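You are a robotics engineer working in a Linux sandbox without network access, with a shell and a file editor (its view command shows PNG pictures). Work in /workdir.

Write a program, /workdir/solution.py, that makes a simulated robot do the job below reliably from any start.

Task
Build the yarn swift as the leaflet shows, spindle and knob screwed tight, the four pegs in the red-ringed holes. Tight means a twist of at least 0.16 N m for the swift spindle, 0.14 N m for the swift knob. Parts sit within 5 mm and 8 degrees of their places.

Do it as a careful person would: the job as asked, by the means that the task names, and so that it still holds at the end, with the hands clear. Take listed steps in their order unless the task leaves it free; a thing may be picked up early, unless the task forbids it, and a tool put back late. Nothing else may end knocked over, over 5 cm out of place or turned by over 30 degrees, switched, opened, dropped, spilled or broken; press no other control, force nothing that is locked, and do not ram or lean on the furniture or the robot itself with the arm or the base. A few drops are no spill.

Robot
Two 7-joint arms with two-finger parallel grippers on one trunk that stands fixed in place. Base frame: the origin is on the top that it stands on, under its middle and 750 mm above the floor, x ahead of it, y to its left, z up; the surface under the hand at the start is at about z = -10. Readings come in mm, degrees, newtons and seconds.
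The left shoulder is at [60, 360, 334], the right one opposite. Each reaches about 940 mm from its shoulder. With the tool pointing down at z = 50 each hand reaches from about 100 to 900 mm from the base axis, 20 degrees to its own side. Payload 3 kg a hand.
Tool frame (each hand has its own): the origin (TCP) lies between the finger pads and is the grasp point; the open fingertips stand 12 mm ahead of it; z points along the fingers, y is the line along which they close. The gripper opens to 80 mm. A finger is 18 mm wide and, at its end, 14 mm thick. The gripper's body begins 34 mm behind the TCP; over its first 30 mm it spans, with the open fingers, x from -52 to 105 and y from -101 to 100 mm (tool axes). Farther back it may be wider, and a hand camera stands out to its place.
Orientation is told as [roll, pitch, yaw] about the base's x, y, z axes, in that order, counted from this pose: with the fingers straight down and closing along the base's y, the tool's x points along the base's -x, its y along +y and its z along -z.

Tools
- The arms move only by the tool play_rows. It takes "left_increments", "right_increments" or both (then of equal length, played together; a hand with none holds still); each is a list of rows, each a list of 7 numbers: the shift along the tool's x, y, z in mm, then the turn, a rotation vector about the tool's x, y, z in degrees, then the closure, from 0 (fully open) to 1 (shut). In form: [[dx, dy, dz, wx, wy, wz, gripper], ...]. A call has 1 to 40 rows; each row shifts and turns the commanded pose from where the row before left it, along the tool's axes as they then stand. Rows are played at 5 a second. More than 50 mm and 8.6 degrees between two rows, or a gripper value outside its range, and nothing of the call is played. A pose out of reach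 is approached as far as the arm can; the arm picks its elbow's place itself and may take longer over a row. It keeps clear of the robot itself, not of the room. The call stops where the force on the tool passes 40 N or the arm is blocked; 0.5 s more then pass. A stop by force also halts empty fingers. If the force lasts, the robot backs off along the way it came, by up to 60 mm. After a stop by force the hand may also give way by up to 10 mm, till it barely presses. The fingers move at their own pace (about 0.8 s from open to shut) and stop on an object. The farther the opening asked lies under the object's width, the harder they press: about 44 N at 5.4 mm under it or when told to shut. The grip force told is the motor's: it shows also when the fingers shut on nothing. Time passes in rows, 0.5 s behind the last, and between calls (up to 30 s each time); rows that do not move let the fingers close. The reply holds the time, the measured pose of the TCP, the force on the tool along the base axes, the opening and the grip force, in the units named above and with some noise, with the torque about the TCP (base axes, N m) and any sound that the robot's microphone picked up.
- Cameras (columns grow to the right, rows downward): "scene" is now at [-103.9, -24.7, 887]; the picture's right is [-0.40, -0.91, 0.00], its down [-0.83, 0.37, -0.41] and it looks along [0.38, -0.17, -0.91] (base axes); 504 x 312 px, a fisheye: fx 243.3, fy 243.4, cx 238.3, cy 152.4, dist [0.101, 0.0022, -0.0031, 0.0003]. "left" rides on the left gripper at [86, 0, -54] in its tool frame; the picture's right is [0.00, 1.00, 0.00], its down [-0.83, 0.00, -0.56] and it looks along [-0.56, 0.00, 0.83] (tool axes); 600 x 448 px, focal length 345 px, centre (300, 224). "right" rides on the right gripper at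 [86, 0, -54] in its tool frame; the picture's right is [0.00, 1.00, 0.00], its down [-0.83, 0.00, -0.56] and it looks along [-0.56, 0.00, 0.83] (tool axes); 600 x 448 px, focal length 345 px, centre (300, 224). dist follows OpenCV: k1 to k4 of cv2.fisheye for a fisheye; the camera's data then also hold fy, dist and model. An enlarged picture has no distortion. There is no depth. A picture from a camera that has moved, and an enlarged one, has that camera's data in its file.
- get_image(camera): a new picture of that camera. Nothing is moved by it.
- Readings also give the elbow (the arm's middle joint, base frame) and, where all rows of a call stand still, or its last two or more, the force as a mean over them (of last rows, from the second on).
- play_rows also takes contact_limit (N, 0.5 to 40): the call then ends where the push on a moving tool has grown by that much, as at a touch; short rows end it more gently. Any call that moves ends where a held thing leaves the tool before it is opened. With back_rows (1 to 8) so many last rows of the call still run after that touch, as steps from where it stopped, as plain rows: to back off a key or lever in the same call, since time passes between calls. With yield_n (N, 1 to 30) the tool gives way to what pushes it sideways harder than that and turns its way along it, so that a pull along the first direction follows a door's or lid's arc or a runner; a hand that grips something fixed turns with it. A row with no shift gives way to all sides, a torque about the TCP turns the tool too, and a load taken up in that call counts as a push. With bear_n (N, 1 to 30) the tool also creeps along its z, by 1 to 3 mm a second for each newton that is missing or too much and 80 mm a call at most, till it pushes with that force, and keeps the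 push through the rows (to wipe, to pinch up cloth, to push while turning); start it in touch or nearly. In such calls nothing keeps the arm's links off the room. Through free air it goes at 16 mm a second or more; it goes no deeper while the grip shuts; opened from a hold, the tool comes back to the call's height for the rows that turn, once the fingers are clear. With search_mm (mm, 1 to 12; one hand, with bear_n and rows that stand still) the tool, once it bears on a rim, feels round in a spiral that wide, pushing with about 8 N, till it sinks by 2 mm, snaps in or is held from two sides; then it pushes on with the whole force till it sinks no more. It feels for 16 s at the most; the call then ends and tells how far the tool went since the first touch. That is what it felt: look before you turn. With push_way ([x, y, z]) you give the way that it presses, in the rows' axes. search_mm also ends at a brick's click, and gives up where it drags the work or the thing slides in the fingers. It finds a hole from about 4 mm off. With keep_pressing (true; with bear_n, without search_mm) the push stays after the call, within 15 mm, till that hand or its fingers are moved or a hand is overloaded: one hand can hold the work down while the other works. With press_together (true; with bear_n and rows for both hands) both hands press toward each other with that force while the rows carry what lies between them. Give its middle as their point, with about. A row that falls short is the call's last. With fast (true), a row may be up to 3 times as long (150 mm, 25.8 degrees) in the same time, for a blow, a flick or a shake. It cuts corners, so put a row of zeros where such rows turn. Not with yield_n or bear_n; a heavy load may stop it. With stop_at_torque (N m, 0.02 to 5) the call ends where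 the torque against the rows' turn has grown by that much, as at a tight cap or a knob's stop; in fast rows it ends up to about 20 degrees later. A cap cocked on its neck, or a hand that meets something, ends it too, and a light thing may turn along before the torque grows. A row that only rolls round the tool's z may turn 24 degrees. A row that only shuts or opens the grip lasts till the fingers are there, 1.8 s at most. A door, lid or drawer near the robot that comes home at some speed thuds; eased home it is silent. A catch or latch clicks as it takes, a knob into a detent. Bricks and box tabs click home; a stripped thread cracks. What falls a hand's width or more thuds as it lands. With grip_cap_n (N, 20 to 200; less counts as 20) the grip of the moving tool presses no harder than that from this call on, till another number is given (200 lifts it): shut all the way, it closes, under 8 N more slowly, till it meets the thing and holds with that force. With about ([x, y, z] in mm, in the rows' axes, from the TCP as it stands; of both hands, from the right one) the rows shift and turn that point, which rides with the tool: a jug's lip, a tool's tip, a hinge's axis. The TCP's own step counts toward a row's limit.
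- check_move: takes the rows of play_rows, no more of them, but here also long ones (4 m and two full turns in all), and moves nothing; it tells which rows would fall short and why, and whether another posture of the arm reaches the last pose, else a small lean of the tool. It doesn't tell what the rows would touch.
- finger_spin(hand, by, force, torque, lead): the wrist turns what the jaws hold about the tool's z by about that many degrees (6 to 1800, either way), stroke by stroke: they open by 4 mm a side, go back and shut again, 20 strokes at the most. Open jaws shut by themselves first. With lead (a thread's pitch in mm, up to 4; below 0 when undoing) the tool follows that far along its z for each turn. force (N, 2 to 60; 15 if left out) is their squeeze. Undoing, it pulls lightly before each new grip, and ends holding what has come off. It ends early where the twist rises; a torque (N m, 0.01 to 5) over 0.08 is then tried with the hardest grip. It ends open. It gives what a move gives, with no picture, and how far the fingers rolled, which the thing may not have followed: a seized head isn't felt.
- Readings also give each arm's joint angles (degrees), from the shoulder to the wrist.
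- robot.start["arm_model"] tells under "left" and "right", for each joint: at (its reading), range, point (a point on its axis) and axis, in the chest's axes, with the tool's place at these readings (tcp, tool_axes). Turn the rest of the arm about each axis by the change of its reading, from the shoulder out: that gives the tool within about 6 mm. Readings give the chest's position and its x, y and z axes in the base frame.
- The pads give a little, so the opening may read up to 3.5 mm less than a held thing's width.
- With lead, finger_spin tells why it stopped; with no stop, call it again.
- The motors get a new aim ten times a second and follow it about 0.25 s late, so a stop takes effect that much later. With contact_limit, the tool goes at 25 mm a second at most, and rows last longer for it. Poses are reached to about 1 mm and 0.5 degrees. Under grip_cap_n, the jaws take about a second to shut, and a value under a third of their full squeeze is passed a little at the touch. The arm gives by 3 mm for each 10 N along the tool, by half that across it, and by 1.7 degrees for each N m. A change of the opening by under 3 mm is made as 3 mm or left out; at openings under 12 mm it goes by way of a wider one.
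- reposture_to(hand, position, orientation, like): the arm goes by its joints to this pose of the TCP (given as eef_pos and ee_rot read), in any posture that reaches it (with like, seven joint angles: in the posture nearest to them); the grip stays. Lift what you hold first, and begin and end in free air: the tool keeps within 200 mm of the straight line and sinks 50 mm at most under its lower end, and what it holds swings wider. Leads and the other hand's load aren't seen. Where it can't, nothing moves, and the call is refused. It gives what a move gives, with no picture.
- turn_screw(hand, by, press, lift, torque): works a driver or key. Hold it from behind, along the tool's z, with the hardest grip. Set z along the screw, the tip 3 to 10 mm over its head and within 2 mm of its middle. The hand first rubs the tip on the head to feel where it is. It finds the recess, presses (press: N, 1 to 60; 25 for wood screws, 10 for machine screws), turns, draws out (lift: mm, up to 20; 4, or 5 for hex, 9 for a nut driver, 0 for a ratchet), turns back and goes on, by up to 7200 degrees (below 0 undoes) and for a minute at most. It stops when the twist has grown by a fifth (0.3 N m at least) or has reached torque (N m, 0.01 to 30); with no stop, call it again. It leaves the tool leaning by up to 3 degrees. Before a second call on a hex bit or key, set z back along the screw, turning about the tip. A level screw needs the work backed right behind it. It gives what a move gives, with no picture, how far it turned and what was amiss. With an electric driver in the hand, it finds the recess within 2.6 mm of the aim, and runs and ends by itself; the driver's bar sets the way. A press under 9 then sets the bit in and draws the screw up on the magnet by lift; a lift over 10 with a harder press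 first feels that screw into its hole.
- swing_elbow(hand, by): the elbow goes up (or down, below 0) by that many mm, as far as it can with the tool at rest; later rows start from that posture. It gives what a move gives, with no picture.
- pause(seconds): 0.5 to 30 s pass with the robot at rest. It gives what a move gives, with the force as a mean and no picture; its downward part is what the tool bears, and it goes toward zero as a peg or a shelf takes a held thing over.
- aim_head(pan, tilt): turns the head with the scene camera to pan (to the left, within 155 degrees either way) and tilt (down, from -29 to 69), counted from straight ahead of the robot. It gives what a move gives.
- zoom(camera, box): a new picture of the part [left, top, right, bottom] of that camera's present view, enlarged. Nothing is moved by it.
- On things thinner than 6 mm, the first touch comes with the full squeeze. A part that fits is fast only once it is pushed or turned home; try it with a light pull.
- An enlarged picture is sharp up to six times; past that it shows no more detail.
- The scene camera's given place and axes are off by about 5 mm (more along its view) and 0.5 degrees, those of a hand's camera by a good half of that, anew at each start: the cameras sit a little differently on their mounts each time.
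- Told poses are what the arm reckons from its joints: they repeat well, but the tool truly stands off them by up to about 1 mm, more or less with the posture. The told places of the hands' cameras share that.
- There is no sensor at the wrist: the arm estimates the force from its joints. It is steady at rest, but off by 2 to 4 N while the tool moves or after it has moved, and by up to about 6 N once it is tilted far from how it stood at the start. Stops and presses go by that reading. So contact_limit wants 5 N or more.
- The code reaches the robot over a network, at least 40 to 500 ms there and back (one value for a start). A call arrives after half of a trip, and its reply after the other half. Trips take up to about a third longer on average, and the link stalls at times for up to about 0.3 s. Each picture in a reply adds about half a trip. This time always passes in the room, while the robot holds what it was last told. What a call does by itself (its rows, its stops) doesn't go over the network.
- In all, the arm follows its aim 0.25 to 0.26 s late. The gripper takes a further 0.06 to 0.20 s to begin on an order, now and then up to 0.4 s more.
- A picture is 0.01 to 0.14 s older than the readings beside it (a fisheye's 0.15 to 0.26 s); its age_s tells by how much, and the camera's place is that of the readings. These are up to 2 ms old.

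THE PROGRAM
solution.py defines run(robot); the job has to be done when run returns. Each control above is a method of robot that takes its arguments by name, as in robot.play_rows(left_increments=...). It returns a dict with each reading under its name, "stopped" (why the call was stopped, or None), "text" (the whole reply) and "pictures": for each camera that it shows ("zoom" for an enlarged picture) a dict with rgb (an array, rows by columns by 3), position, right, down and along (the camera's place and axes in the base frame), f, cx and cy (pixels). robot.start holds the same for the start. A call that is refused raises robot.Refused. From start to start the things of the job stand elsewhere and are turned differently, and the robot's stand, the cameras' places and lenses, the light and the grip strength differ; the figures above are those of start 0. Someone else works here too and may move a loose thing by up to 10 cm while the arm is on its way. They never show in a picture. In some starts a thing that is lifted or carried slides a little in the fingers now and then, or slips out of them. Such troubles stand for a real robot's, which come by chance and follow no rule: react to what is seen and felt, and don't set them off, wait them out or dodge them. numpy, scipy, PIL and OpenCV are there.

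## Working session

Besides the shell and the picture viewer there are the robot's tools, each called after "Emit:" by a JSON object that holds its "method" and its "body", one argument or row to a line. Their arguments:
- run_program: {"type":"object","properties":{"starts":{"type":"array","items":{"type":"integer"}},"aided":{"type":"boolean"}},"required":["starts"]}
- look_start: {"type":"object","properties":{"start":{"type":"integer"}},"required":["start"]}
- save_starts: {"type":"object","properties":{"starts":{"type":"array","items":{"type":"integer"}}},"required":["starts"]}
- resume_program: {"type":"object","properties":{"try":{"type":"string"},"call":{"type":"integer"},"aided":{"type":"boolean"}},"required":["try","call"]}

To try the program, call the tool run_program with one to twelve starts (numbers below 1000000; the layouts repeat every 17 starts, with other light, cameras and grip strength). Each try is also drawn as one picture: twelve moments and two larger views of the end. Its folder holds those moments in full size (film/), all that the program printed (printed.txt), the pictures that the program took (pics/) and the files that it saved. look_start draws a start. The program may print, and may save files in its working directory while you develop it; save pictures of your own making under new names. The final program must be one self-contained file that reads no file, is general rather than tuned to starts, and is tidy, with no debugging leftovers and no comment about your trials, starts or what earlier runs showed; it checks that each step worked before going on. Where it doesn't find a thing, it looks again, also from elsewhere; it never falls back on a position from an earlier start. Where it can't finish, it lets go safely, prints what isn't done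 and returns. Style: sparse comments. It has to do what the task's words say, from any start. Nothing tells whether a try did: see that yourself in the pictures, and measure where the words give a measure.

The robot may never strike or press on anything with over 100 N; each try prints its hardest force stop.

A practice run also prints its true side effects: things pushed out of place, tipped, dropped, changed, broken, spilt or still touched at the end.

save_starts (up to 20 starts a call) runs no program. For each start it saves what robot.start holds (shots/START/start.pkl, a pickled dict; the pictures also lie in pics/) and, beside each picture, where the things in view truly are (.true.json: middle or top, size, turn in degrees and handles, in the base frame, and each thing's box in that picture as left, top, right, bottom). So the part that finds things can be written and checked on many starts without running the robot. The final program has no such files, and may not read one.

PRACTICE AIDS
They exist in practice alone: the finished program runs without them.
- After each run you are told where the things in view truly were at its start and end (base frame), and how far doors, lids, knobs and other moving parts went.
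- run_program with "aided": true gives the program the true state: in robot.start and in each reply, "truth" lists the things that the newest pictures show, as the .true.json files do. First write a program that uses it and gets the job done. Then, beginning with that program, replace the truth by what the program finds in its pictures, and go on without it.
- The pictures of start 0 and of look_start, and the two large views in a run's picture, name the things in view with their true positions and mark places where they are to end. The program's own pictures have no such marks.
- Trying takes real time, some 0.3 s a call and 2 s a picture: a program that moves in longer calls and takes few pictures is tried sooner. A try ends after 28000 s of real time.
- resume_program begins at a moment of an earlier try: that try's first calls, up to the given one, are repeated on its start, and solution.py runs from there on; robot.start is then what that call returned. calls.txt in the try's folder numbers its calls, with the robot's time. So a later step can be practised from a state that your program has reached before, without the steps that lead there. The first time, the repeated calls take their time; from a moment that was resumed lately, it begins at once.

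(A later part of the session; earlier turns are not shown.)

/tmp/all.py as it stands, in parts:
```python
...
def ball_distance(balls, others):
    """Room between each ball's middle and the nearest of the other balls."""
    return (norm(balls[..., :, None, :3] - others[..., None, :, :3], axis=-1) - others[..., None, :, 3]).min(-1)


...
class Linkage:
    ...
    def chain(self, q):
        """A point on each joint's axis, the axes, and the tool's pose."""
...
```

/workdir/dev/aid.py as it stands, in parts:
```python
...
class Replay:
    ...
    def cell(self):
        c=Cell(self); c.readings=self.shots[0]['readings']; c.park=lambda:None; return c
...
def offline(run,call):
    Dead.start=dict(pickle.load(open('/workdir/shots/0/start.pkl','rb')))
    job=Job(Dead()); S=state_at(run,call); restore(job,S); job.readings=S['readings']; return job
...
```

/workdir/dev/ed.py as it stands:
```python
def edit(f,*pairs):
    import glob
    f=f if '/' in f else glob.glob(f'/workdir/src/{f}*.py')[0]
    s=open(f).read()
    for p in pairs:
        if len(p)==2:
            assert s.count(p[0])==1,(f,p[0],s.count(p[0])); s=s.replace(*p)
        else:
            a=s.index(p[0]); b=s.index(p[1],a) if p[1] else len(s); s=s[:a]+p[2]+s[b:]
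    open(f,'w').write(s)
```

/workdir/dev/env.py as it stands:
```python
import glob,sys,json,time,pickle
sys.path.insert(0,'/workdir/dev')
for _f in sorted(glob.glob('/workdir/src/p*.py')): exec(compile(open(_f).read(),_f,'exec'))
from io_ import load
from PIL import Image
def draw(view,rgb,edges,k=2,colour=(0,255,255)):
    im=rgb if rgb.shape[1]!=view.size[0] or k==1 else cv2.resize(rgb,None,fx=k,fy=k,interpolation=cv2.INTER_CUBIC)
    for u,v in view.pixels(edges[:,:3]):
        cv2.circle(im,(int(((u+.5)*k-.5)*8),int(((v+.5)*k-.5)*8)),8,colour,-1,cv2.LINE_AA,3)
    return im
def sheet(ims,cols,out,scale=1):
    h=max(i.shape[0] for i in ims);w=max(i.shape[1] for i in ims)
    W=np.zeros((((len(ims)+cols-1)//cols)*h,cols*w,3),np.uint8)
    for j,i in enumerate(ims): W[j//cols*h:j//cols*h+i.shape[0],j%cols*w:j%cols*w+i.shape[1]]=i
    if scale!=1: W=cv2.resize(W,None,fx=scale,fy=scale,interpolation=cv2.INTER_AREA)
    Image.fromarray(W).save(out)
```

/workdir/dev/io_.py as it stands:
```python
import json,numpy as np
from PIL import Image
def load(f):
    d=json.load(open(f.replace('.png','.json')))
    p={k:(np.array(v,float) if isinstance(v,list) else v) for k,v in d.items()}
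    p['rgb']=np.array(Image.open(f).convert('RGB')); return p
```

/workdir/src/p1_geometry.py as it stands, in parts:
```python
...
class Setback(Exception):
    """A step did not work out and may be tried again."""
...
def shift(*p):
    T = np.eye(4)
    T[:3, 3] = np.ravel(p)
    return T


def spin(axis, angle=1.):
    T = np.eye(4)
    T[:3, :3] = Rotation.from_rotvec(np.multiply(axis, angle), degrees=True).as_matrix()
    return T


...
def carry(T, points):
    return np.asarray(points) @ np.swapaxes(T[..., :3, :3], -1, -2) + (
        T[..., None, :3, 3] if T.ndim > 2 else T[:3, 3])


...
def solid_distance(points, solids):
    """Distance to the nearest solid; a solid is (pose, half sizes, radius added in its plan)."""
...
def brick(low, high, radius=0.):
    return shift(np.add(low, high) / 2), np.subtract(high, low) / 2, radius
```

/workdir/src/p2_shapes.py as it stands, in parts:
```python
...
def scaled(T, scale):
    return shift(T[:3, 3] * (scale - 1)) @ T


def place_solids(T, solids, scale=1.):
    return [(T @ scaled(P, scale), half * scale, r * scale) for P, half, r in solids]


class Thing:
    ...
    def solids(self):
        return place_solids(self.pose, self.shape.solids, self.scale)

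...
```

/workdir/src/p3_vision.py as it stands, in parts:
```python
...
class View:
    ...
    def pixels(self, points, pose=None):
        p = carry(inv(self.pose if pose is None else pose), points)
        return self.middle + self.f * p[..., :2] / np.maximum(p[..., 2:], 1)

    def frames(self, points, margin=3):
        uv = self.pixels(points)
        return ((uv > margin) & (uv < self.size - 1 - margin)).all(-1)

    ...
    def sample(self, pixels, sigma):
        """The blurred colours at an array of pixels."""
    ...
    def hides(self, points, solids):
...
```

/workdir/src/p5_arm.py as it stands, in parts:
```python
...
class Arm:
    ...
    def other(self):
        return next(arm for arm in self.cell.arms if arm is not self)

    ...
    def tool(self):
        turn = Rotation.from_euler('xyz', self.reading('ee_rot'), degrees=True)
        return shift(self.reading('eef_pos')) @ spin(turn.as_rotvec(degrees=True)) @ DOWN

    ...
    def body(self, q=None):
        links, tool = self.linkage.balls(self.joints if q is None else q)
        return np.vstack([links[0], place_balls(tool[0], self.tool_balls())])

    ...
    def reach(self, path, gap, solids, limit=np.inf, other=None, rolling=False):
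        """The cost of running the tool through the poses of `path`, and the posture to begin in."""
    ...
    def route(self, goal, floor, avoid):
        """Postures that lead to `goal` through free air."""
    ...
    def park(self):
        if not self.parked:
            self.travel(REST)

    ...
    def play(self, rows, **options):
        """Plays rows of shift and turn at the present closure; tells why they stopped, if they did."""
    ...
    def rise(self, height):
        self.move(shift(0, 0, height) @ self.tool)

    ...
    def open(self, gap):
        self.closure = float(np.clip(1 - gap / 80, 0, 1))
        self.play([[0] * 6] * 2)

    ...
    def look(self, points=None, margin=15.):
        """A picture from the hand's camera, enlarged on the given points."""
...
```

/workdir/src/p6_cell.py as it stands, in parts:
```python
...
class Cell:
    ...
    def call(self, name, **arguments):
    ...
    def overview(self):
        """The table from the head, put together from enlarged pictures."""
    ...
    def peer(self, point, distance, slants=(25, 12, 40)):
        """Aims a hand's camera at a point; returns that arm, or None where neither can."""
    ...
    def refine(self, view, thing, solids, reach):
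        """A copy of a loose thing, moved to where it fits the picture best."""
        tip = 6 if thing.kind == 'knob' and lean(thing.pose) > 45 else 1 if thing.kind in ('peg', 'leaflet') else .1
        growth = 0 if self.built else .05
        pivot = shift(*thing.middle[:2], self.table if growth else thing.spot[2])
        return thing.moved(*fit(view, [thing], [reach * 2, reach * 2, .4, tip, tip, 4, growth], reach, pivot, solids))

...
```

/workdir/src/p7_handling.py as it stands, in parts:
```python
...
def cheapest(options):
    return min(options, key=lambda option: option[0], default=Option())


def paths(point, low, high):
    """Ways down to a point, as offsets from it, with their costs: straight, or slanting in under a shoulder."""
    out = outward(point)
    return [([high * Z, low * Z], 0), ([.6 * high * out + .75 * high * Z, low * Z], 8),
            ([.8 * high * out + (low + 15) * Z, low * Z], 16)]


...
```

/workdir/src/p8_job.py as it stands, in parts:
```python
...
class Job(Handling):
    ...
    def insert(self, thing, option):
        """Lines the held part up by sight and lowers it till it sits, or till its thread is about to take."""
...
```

```bash
cd /workdir && cat runs/03[3-6]*/log.txt | grep " track" | grep True | sed 's/.* track . //; s/ True .*>/:/; s/ \[.*//' | sort | awk -F: '{a[$1]=a[$1]" "$2; n[$1]++} END{for(k in a) print k, n[k], substr(a[k],1,70)}'; for k in inspect watch measure; do cat runs/036*/log.txt | grep " $k" | sed "s/.* $k[2]* //; s/ \([01]\.[0-9][0-9]\) .*/:\1/" | sort | awk -F: -v k=$k '{a[$1]=a[$1]" "$2; n[$1]++} END{for(j in a) print k, j, n[j], substr(a[j],1,50)}'; done
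cat > /tmp/t.py <<'E'
exec(open('/workdir/dev/env.py').read()); exec(open('/workdir/dev/aid.py').read())
np.set_printoptions(precision=0,suppress=True,linewidth=200)
j=offline('036_start121',95)
def visit(a,q):
    T=a.linkage.chain(q)[2][0]; b=a.body(q)
    r=solid_distance(b[2:,:3],FIXTURES)-b[2:,3]; o=ball_distance(b,a.other.body(REST))-b[:,3]
    print(a.name,q,T[:3,3],'fix',r.min().round(),r.argmin()+2,'other',o.min().round(),o.argmin())
Arm.visit=visit
for p in [(69,-130,65),(34,-165,65),(-2,-200,65),(-37,-234,65)]: print(j.peer(np.array(p,float),300) and '')
visit(j.arms[0],np.array([90.6,-0.8,4.6,115.7,-6.2,72.2,-37.8]))
E
python /tmp/t.py
```

```text
peg in block 99  0.43 0.56 0.57 0.58 0.59 0.59 0.60 0.60 0.60 0.60 0.61 0.61 0.61 0.61
spindle 42  0.65 0.68 0.69 0.70 0.71 0.71 0.72 0.72 0.72 0.72 0.72 0.73 0.73 0.73
washer on block 28  0.75 0.75 0.76 0.78 0.79 0.80 0.80 0.80 0.82 0.82 0.82 0.83 0.83 0.83
pale arm 27  0.70 0.70 0.70 0.81 0.82 0.82 0.84 0.84 0.84 0.84 0.84 0.85 0.86 0.86
knob 34  0.63 0.64 0.65 0.66 0.66 0.67 0.68 0.69 0.70 0.71 0.71 0.71 0.71 0.71
dark arm 27  0.53 0.65 0.69 0.70 0.70 0.72 0.72 0.72 0.72 0.72 0.72 0.73 0.74 0.77
peg 2  0.52 0.57
inspect spindle 36  0.62 0.63 0.63 0.64 0.65 0.65 0.65 0.66 0.66 0.67
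inspect washer 18  0.76 0.78 0.78 0.79 0.79 0.79 0.80 0.80 0.81 0.81
inspect pale arm 12  0.65 0.74 0.75 0.76 0.77 0.80 0.80 0.81 0.83 0.83
inspect knob 19  0.68 0.69 0.71 0.71 0.72 0.72 0.73 0.73 0.73 0.74
inspect dark arm 12  0.57 0.60 0.62 0.64 0.66 0.67 0.69 0.71 0.71 0.71
inspect peg 89  0.48 0.49 0.51 0.52 0.52 0.53 0.53 0.53 0.53 0.54
watch spindle 12  0.71 0.72 0.74 0.74 0.76 0.76 0.77 0.77 0.80 0.80
watch washer 18  0.65 0.68 0.69 0.70 0.71 0.73 0.73 0.73 0.74 0.74
watch pale arm 12  0.45 0.47 0.47 0.47 0.48 0.49 0.49 0.53 0.58 0.58
watch knob 12  0.56 0.56 0.57 0.58 0.60 0.62 0.64 0.67 0.69 0.69
watch dark arm 12  0.51 0.53 0.54 0.55 0.56 0.56 0.57 0.58 0.63 0.64
watch peg 84  0.31 0.32 0.44 0.47 0.52 0.61 0.66 0.70 0.71 0.71
measure spindle 45  0.69 0.69 0.71 0.71 0.71 0.72 0.72 0.72 0.73 0.73
measure washer 6  0.82 0.82 0.84 0.84 0.85 0.86
measure  305 SETBACK the right arm was stopped 1   stopped (right hand)
measure pale arm 6  0.75 0.77 0.78 0.81 0.83 0.83
measure knob 45  0.71 0.72 0.73 0.73 0.73 0.74 0.75 0.76 0.78 0.78
measure dark arm 6  0.67 0.72 0.72 0.74 0.77 0.77
measure  202 SETBACK the right arm was stopped 1   stopped (right hand)
measure peg 26  0.68 0.71 0.75 0.76 0.76 0.76 0.77 0.78 0.79 0.79
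measure  173 SETBACK the right arm was stopped 1   stopped (right hand)
left [ 88.  -9.   1. 137.  -0.  61.  -1.] [ 69. -79. 269.] fix 32.0 8 other 123.0 24

left [ 99.  -3.  -5. 130.   0.  62.   3.] [  34. -114.  269.] fix 18.0 8 other 81.0 24

left [101.   4.  -7. 122.  -6.  61. -37.] [  34. -164.  269.] fix 28.0 8 other 33.0 23

left [ 99.   9.   1. 114.   1.  65.   9.] [ -37. -183.  269.] fix 19.0 7 other 22.0 24

left [ 91.  -1.   5. 116.  -6.  72. -38.] [  31. -163.  349.] fix 36.0 8 other 54.0 22
```

```bash
cd /workdir && cat > solution.py <<'E'
exec(open('/workdir/dev/env.py').read())
def run(robot):
    j=Job(robot); rec=[]; call=j.call
    def spy(name,**k):
        if name!='reposture_to': return call(name,**k)
        a=[a for a in j.arms if a.name==k['hand']][0]; q0=a.joints
        try: r=call(name,**k)
        except robot.Refused as e:
            rec.append((a.name,q0,np.array(k['like']),None,str(e))); raise
        rec.append((a.name,q0,np.array(k['like']),a.joints,r['stopped'])); return r
    j.call=spy
    for arm in j.arms: arm.rise(max(340-arm.tool[2,3],0)); arm.open(34)
    j.park(); dice=np.random.default_rng(1); j.floor=150
    j.stands=[brick((-300,-800,-20),(800,800,125)),brick((480,-800,0),(1000,800,1000)),brick((-500,-900,0),(1000,-650,1000))]
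    for arm in j.arms:
        n=0
        while n<45:
            T=shift(dice.uniform(-80,120),arm.side*dice.uniform(-260,200),dice.uniform(170,330))@spin(np.r_[dice.normal(0,20,2),0])@spin(Z,dice.uniform(0,360))@DOWN
            cost,q=arm.reach([T],34,j.solids())
            if not cost<70: continue
            b=arm.body(q)
            c=min((solid_distance(b[2:,:3],FIXTURES[:4])-b[2:,3]).min(),(ball_distance(b,arm.other.body(REST))-b[:,3]).min()-10)
            if not 8<c<45: continue
            n+=1
            try: arm.visit(q)
            except Setback as e: pass
            pickle.dump(rec,open('rec.pkl','wb'))
    j.park()
E
```

```text
(no output)
```

Emit:
{"method": "run_program", "body": {
  "starts": [12],
  "aided": true
}}

```text
start 12: the program ran to its end; ended at 857 s after 468 calls; force stops 0; side effects: none; picture: runs/037_start12/film.png
truly, at the start (base frame, mm): limestone swift foot middle [311.0, 92.0, 28.0], turned -90.0 degrees; brass washer middle [360.0, -97.0, 18.0], turned -81.0 degrees; dark swift arm middle [322.0, 238.0, 3.0], turned -6.0 degrees; pale swift arm middle [544.0, 365.0, 3.0], turned 4.0 degrees; skein peg middle [239.0, -98.0, 56.0], turned -122.0 degrees; skein peg middle [211.0, -141.0, 56.0], turned -122.0 degrees; skein peg middle [184.0, -184.0, 56.0], turned -122.0 degrees; skein peg middle [156.0, -228.0, 56.0], turned -122.0 degrees; swift spindle middle [464.0, -186.0, 10.0], turned 93.0 degrees; swift knob middle [539.0, 61.0, 10.0], turned -107.0 degrees; leaflet middle [740.0, -190.0, 118.0], turned -91.0 degrees; washer block middle [360.0, -97.0, 8.0], turned -81.0 degrees
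truly, at the end (base frame, mm): limestone swift foot middle [311.0, 92.0, 28.0], turned -90.0 degrees; brass washer middle [360.0, -97.0, 18.0], turned -81.0 degrees; dark swift arm middle [322.0, 238.0, 3.0], turned -6.0 degrees; pale swift arm middle [544.0, 365.0, 3.0], turned 4.0 degrees; skein peg middle [239.0, -98.0, 56.0], turned -122.0 degrees; skein peg middle [211.0, -141.0, 56.0], turned -122.0 degrees; skein peg middle [184.0, -184.0, 56.0], turned -122.0 degrees; skein peg middle [156.0, -228.0, 56.0], turned -122.0 degrees; swift spindle middle [464.0, -186.0, 10.0], turned 93.0 degrees; swift knob middle [539.0, 61.0, 10.0], turned -107.0 degrees
```

```bash
cd /workdir && cat > /tmp/t.py <<'E'
exec(open('/workdir/dev/env.py').read()); exec(open('/workdir/dev/aid.py').read())
np.set_printoptions(precision=0,suppress=True,linewidth=200)
j=offline('036_start121',95)
rec=pickle.load(open('/workdir/runs/037_start12/rec.pkl','rb'))
def clear(a,q):
    b=a.body(q); r=solid_distance(b[:,:3],FIXTURES[:4])-b[:,3]; o=ball_distance(b,a.other.body(REST))-b[:,3]
    k=solid_distance(b[:,:3],FIXTURES[4:7] if a.side>0 else FIXTURES[7:])-b[:,3]
    return np.array([r[2:5].min(),r[5:8].min(),r[8:10].min(),r[10:26].min(),r[26],r[27:32].min(),r[32:].min(),o.min(),k.min()])
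ok=[]; print(len(rec))
for n,q0,q,got,why in rec:
    a=j.arms[n=='right']
    c=clear(a,q); path=np.min([clear(a,x) for x in np.linspace(q0,q,10)],0)
    if got is None: print(n[0],c,'start',clear(a,q0).min().round(),'path',path.min().round(),why[:22])
    else:
        ok.append(clear(a,got))
        if abs(got-q).max()>8: print('  other posture',n[0],c,clear(a,got),abs(got-q).max().round())
print(np.sort(ok,0)[:6])
E
python /tmp/t.py | cut -c1-150 | awk '!s[$0]++' | head -70
```

```text
385
l [251.  67.  11.  24.  57.  60.  68.  29.  80.] start 60.0 path 11.0 it found no way there;
l [251.  67.  11.  24.  57.  60.  68.  29.  80.] start 29.0 path 11.0 it found no way there;
l [251.  67.  11.  24.  57.  60.  68.  29.  80.] start 107.0 path 11.0 it found no way there;
l [253.  83.  22.  86.  62.  91. 113.  73. 104.] start 107.0 path 22.0 it found no way there;
l [253.  83.  22.  86.  62.  91. 113.  73. 104.] start 47.0 path 22.0 it found no way there;
l [253.  83.  22.  86.  62.  91. 113.  73. 104.] start 143.0 path 22.0 it found no way there;
  other posture l [234. 248. 236. 265. 376. 295. 314. 224. 245.] [234. 248. 237. 265. 376. 295. 314. 224. 244.] 8.0
l [413. 262. 158.  46.  88. 100.  39. 292. 324.] start 59.0 path 39.0 it found no way there;
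l [413. 262. 158.  46.  88. 100.  39. 292. 324.] start 51.0 path 39.0 it found no way there;
l [413. 262. 158.  46.  88. 100.  39. 292. 324.] start 37.0 path 35.0 it found no way there;
l [456. 261. 134.  22.  12.  37.  28. 199. 228.] start 51.0 path 12.0 it found no way there;
l [456. 261. 134.  22.  12.  37.  28. 199. 228.] start 18.0 path 12.0 it found no way there;
l [456. 261. 134.  22.  12.  37.  28. 199. 228.] start 36.0 path 12.0 it found no way there;
l [172.  43.  26.  27.  98.  65.  72.  40.  66.] start 210.0 path 26.0 it found no way there;
l [172.  43.  26.  27.  98.  65.  72.  40.  66.] start 33.0 path 26.0 it found no way there;
l [172.  43.  26.  27.  98.  65.  72.  40.  66.] start 144.0 path 26.0 it found no way there;
l [231.  84.  25.  71. 179.  82. 136.  58.  61.] start 140.0 path 25.0 it found no way there;
l [231.  84.  25.  71. 179.  82. 136.  58.  61.] start 33.0 path 25.0 it found no way there;
l [231.  84.  25.  71. 179.  82. 136.  58.  61.] start 36.0 path 25.0 it found no way there;
l [159.  36.  29.  98. 208. 110. 125.  19.  21.] start 33.0 path 19.0 it found no way there;
l [159.  36.  29.  98. 208. 110. 125.  19.  21.] start 31.0 path 19.0 it found no way there;
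l [159.  36.  29.  98. 208. 110. 125.  19.  21.] start 42.0 path 19.0 it found no way there;
  other posture l [234. 182. 150. 214. 302. 221. 257. 159. 144.] [232. 180. 149. 213. 301. 220. 257. 158. 143.] 10.0
  other posture l [200. 102.  35.  64. 131.  63. 145.  69.  74.] [203.  95.  22.  65. 133.  63. 147.  69.  74.] 10.0
l [264.  93.  11.  68.  33.  90. 103.  46.  86.] start 18.0 path 11.0 it found no way there;
l [298. 108.  21.  63.  25.  91. 100.  80. 104.] start 18.0 path 17.0 it found no way there;
l [236.  88.  21.  68.  65.  79.  86. 113. 133.] start 25.0 path 20.0 it found no way there;
l [306. 124.  34.  64. 106.  69. 122. 135. 149.] start 25.0 path 25.0 it found no way there;
l [177.  61.  21.  50.  25.  77.  26.  58.  90.] start 60.0 path 21.0 it found no way there;
  other posture l [230. 214. 190.  80. 164. 127.  83. 261. 266.] [231. 213. 187.  81. 164. 128.  83. 257. 264.] 13.0
  other posture l [287. 279. 260. 108. 189. 161. 154. 264. 265.] [292. 290. 279. 109. 190. 161. 154. 265. 266.] 14.0
  other posture l [221.  99.  42.  78. 158.  95. 134.  87.  99.] [219.  98.  42.  79. 159.  96. 135.  86.  99.] 18.0
l [501. 372. 242. 108. 217. 140. 156. 323. 416.] start 31.0 path 30.0 it found no way there;
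l [496. 377. 246. 131. 240. 160. 185. 314. 461.] start 31.0 path 31.0 it found no way there;
  other posture l [498. 424. 320. 183. 251. 228. 163. 450. 578.] [146. 183. 309. 183. 251. 228. 163. 323. 411.] 141.0
l [436. 216. 100.  80.  65. 123.  75. 356. 394.] start 70.0 path 23.0 it found no way there;
  other posture r [389. 316. 248. 154. 260. 173. 182. 497. 563.] [335. 260. 188. 155. 260. 174. 182. 497. 566.] 63.0
r [254.  79.  14. 109.  73.  67. 171.  21.  55.] start 38.0 path 14.0 it found no way there;
r [254.  79.  14. 109.  73.  67. 171.  21.  55.] start 25.0 path 14.0 it found no way there;
r [275.  89.  18. 120.  84.  79. 184.  69.  76.] start 25.0 path 18.0 it found no way there;
  other posture r [216.  99.  82.  78. 181. 133. 116.  81.  91.] [216. 100.  83.  77. 180. 132. 116.  82.  92.] 8.0
  other posture r [204.  93.  50.  34. 123.  90.  91. 139. 131.] [206.  95.  51.  35. 123.  91.  91. 139. 131.] 13.0
r [141.  28.  79.  96.  59. 139. 109.  34.  81.] start 65.0 path 28.0 it found no way there;
r [141.  28.  79.  96.  59. 139. 109.  34.  81.] start 82.0 path 28.0 it found no way there;
r [141.  28.  79.  96.  59. 139. 109.  34.  81.] start 64.0 path 28.0 it found no way there;
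r [238.  77.  15.  28. 135.  59.  80.  38.  83.] start 14.0 path 14.0 it found no way there;
r [238.  77.  15.  28. 135.  59.  80.  38.  83.] start 32.0 path 15.0 it found no way there;
r [192.  38.  17.  36. 137.  67.  91.  27.  83.] start 38.0 path 17.0 it found no way there;
r [192.  58.  13.  38. 100.  64.  54.  60.  85.] start 29.0 path 13.0 it found no way there;
r [192.  58.  13.  38. 100.  64.  54.  60.  85.] start 145.0 path 13.0 it found no way there;
r [192.  58.  13.  38. 100.  64.  54.  60.  85.] start 210.0 path 13.0 it found no way there;
  other posture r [225. 187. 164. 183. 260. 222. 186. 178. 174.] [225. 187. 164. 183. 260. 222. 186. 178. 173.] 10.0
  other posture r [449. 206.  83.  52. 118.  95.  32. 287. 322.] [449. 209.  82.  53. 118.  96.  33. 288. 322.] 8.0
r [213.  62.  13.  35.  37.  64.  50.  55.  89.] start 212.0 path 13.0 it found no way there;
r [213.  62.  13.  35.  37.  64.  50.  55.  89.] start 29.0 path 13.0 it found no way there;
r [213.  62.  13.  35.  37.  64.  50.  55.  89.] start 144.0 path 13.0 it found no way there;
r [226.  95.   8.  26.  58.  40.  90. 124. 141.] start 73.0 path 8.0 it found no way there;
r [226.  95.   8.  26.  58.  40.  90. 124. 141.] start 69.0 path 8.0 it found no way there;
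r [226.  95.   8.  26.  58.  40.  90. 124. 141.] start 52.0 path 8.0 it found no way there;
  other posture r [217. 103.  40.  83. 131.  96. 145.  81.  98.] [218. 104.  42.  84. 132.  97. 146.  81.  97.] 11.0
r [184.  84.  19.  56. 110.  64. 122.  71.  61.] start 42.0 path 19.0 it found no way there;
r [220.  94.  18.  43. 118.  53. 113.  86.  88.] start 42.0 path 18.0 it found no way there;
r [231.  89.  18.  68. 170.  77. 141.  58.  61.] start 42.0 path 18.0 it found no way there;
r [139.  29.  75.  72. 161. 113. 121.  21.  72.] start 99.0 path 21.0 it found no way there;
  other posture r [209. 100.  56. 109. 210. 120. 179. 242. 305.] [210.  85.  50. 109. 210. 120. 179. 244. 306.] 12.0
r [139.  29.  75.  72. 161. 113. 121.  21.  72.] start 30.0 path 21.0 it found no way there;
  other posture r [244. 148.  83.  99. 209. 118. 156. 246. 295.] [248. 108.  60.  99. 210. 118. 156. 245. 295.] 35.0
  other posture r [260. 251. 195. 140. 238. 177. 157. 448. 532.] [335. 243. 177. 141. 238. 178. 157. 449. 541.] 49.0
[[146.  30.  11.  10.   8.  11.  14.  21.  22.]
```

```bash
cd /workdir && cat dev/plantest.py && cat > /tmp/e.py <<'E'
import sys; sys.path.insert(0,'/workdir/dev')
from ed import edit
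edit('p1',("from scipy.spatial import Delaunay, cKDTree","from scipy.spatial import cKDTree"),
("def near(A, B,","""def cheapest(options, default=(np.inf, None, None)):
    return min(options, key=lambda option: option[0], default=default)


def near(A, B,"""))
edit('p7',("def cheapest(options):","def paths(",""),
("""        spots = spots[Delaunay(self.ground).find_simplex(spots[:, :2]) >= 0]
""","""        spots = spots[self.on_table(spots, 230 if thing.is_bar else 130)]
"""),
("option = cheapest(options)\n","option = cheapest(options, Option())\n"))
edit('p4',("KEEP_OUT = [brick((-25, y, 0), (60, y, 160), 102) for y in (-360, 360)]",
"""KEEP_OUT = [brick((-25, y, 0), (60, y, 160), 102) for y in (-360, 360)]
KEEP_OUT.append((spin(Y, -12.5) @ shift(0, 0, 620), np.array([0, 0, 300]), 62))"""))
edit('p3',("def nudge(pivot, x):",'''def find_top(view):
    """The pose of the table's top, told by the reddish band that runs round it."""
    grid = np.mgrid[-500:1300:10, -1300:1300:10, :1][..., 0].T
    light, red, _ = np.moveaxis(view.sample(view.pixels(grid), 4), -1, 0)
    bands = np.minimum(cv2.morphologyEx(red / (light + .3), cv2.MORPH_TOPHAT, np.ones((6, 6))), .2)
    options = []
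    for turn in range(-75, 76):
        rim = np.zeros((201, 201), np.float32)
        for inset, weight in ((14, 1), (54, -.7), (-26, -.3)):
            corners = carry(spin(Z, turn), (TOP - inset) * [(1, 1, 0), (-1, 1, 0), (-1, -1, 0), (1, -1, 0)])
            cv2.polylines(rim, [np.int32(corners[:, :2] / 10 + 100.5)], True, weight)
        match = cv2.filter2D(bands, -1, rim, borderType=cv2.BORDER_CONSTANT)
        options.append((-match.max(), shift(grid.reshape(-1, 3)[match.argmax()]) @ spin(Z, turn)))
    return cheapest(options)[1]


def nudge(pivot, x):'''))
edit('p2',("PEG_TOP = [","TOP = np.array([465., 745., 0.])\nPEG_TOP = ["))
edit('p5',("""        avoid = []
        while len(avoid) < 3:
""","        raise Setback(f'the {self.name} arm found no way')\n",
'''        avoid = []
        for _ in range(3):
            way = self.route(goal, self.cell.floor, avoid)
            steps = [q for a, b in zip(way, way[1:]) for q in np.linspace(a, b, 2 + int(abs(a - b)[:6].max() / 45))[1:]]
            for q in steps:
                if not self.reposture(q):
                    avoid.append((self.joints + q) / 2)
                    break
            else:
                self.barred.pop()
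                self.last_route = way
                self.play([[0] * 6])
                return
'''),
("""    @property
    def parked(self):""",'''    def reposture(self, q):
        T = self.linkage.chain(q)[2][0]
        angles = Rotation.from_matrix((T @ DOWN)[:3, :3]).as_euler('xyz', degrees=True)
        try:
            reply = self.cell.call('reposture_to', hand=self.name, position=T[:3, 3].tolist(),
                                   orientation=angles.tolist(), like=q.tolist())
        except self.cell.robot.Refused:
            return False
        if reply['stopped']:
            raise Setback(f'the {self.name} arm was stopped on its way')
        return abs(self.joints - q).max() < 25

    @property
    def parked(self):'''))
edit('p6',("AREA = np.array","class Cell:",'''AREA = np.array([(-200., -900.), (850., 900.)])
# The table stands in a corner of the room.
WALLS = [brick((TOP[0] - 20, -2000, -500), (900, 2000, 2000)), brick((-900, -1500, -500), (900, -TOP[1] - 250, 2000))]
LIKELY, SURE = .36, .47


'''),
("        self.lost, self.ground = set(), [(60, -360), (60, 360)]\n","        self.lost, self.top, self.walls = set(), None, []\n"),
("self.stands + WALLS\n","""self.stands + self.walls

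    def on_table(self, points, margin=0.):
        return (abs(carry(inv(self.top), points)) < TOP - margin)[..., :2].all(-1)
"""),
("    def peer(self","    def refine(self",'''    def vantage(self, point, distance):
        """The arm and the posture that suit best for a look at a point."""
        best, solids = (np.inf, None, None), self.solids()
        around = [solid for solid in solids if solid_distance(point, [solid]) > 0]
        for slant, turn, arm in itertools.product((25, 12, 40), range(0, 360, 45), self.arms):
            extra = .3 * abs(slant - 25) + 3 * arm.parked
            camera = shift(point) @ spin(Z, turn) @ DOWN @ spin(Y, -slant) @ shift(0, 0, -distance) @ spin(Z, 90)
            if extra < best[0] and solid_distance(np.linspace(point, camera[:3, 3], 40)[4:], around).min() > 12:
                cost, q = arm.reach([camera @ inv(arm.mount)], 80, solids, best[0] - extra)
                best = cheapest([best, (cost + extra, arm, q)])
        return best[1:]

    def peer(self, point, distance):
        """Aims a hand's camera at a point; returns that arm, or None where neither can."""
        for _ in range(3):
            arm, q = self.vantage(point, distance)
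            with suppress(Setback):
                if arm:
                    arm.visit(q)
                return arm
        return None

    def outlooks(self):
        """Pictures of the whole table: from the head, then piece by piece from the hands."""
        view = self.overview()
        if self.top is None:
            self.top = find_top(view)
            self.walls = place_solids(self.top, WALLS)
        yield view
        for y, x in itertools.product((0, -430, 430), (150, -200)):
            arm = self.peer(carry(self.top, (x, y, self.table + 50)), 420)
            if arm and not arm.load:
                arm.open(80)
                yield arm.look()

'''),
("        seen = view.frames(seen, -20) & ~view.hides(","        seen = self.on_table(seen) & view.frames(seen, -20) & ~view.hides("),
("""        spots = spots[cKDTree(coarse[seen]).query(spots, distance_upper_bound=25)[0] < 25]
        thing = Thing(kind, form, scaled(T, self.scale), self.scale)
        if not len(spots):
            return []
""","""        if not seen.any():
            return []
        spots = spots[cKDTree(coarse[seen]).query(spots, distance_upper_bound=25)[0] < 25]
        thing = Thing(kind, form, scaled(T, self.scale), self.scale)
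"""))
edit('p1',("from collections import namedtuple\n","from collections import namedtuple\nfrom contextlib import suppress\n"))
E
python /tmp/e.py; grep -h " cal \|orient" runs/036*/log.txt | head -3; for r in 119 120 121 122 123 124 125 126; do python - <<E
import pickle
S=pickle.load(open('/workdir/runs/036_start$r/s/0030.pkl','rb')); print([(t['kind'],round(t['score'],2)) for t in S['things']],end=' ')
E
done
```

```text
exec(open('/workdir/dev/env.py').read()); exec(open('/workdir/dev/aid.py').read())
def world(n,cls=None):
    r=Replay('021_start111'); c=(cls or Handling)(r); c.readings=r.shots[0]['readings']
    c.things,s=true_things(layout(n)); c.scale=s; foot=c.every('foot')[0]; c.table=foot.spot[2]; foot.pose=shift(foot.spot); c.built=[foot]; c.floor=c.table+140
    P=c.every('peg')
    while len(P)<4:
        P.append(P[-1].moved(shift(P[-1].spot-P[-2].spot))); c.things.append(P[-1])
    return c
if __name__=='__main__':
  for n in map(int,sys.argv[1:]):
    c=world(n); foot=c.built[0]; s=c.scale; t=time.time()
    def show(th,seats):
        o=c.pickup(th,seats)
        return ('%s%.0f/%d'%(o.arm.name[0].upper(),o.cost,[g.cost==o.grip.cost and np.allclose(g.pose,o.grip.pose) for g in grips(th)].index(True))).replace('/0','') if o.arm else 'NONE'
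    out=[]
    for kind,h in (('spindle',60),('washer',141.3)):
        th=c.every(kind)[0]; seat=shift(foot.at(0,0,h)); out.append(show(th,seat)); th.pose=seat; th.form=kind; c.built.append(th)
    print(n,foot.spot[:2],*out,end='')
    old=[(t_,t_.pose,t_.form) for t_ in c.things]
    for yaw in (0,30,60):
        out=[]
        for kind,h,a in (('dark arm',145.3,0),('pale arm',145.3,90),('knob',169.3,0)):
            th=c.every(kind)[0]; seat=shift(foot.at(0,0,h))@spin(Z,yaw+a); out.append(show(th,seat)); th.pose=seat
        for k,th in enumerate(c.every('peg')):
            seat=shift(foot.at(0,0,151.3))@spin(Z,yaw+90*k)@shift(140*s,0,0); out.append(show(th,seat)); th.pose=seat; th.form='peg'
        print(' |',*out,end='' if yaw<60 else ' %.0fs\n'%(time.time()-t))
        for t_,p,f in old: t_.pose=p; t_.form=f
  36  cal left [281.1  -0.7 -10.1] 1.060 0.79
  58  cal right [281.4  -0.7  -9.5] 1.060 0.81
  58 orient -9.8 1.06 [281.4  -0.7  -9.8] [array([ 4. , -0.6, -2.1,  0.2,  4. , -1.4]), array([-0.3,  4.1, -1.4,  0.6,  3. ,  1. ])]
[('leaflet', np.float64(0.81)), ('foot', np.float64(0.73))] [('leaflet', np.float64(0.82)), ('foot', np.float64(0.82))] [('leaflet', np.float64(0.85)), ('foot', np.float64(0.83))] [('leaflet', np.float64(0.83)), ('foot', np.float64(0.83))] [('leaflet', np.float64(0.8)), ('foot', np.float64(0.84))] [('leaflet', np.float64(0.85)), ('foot', np.float64(0.84))] [('leaflet', np.float64(0.78)), ('foot', np.float64(0.79))] [('leaflet', np.float64(0.84)), ('foot', np.float64(0.76))] 
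```

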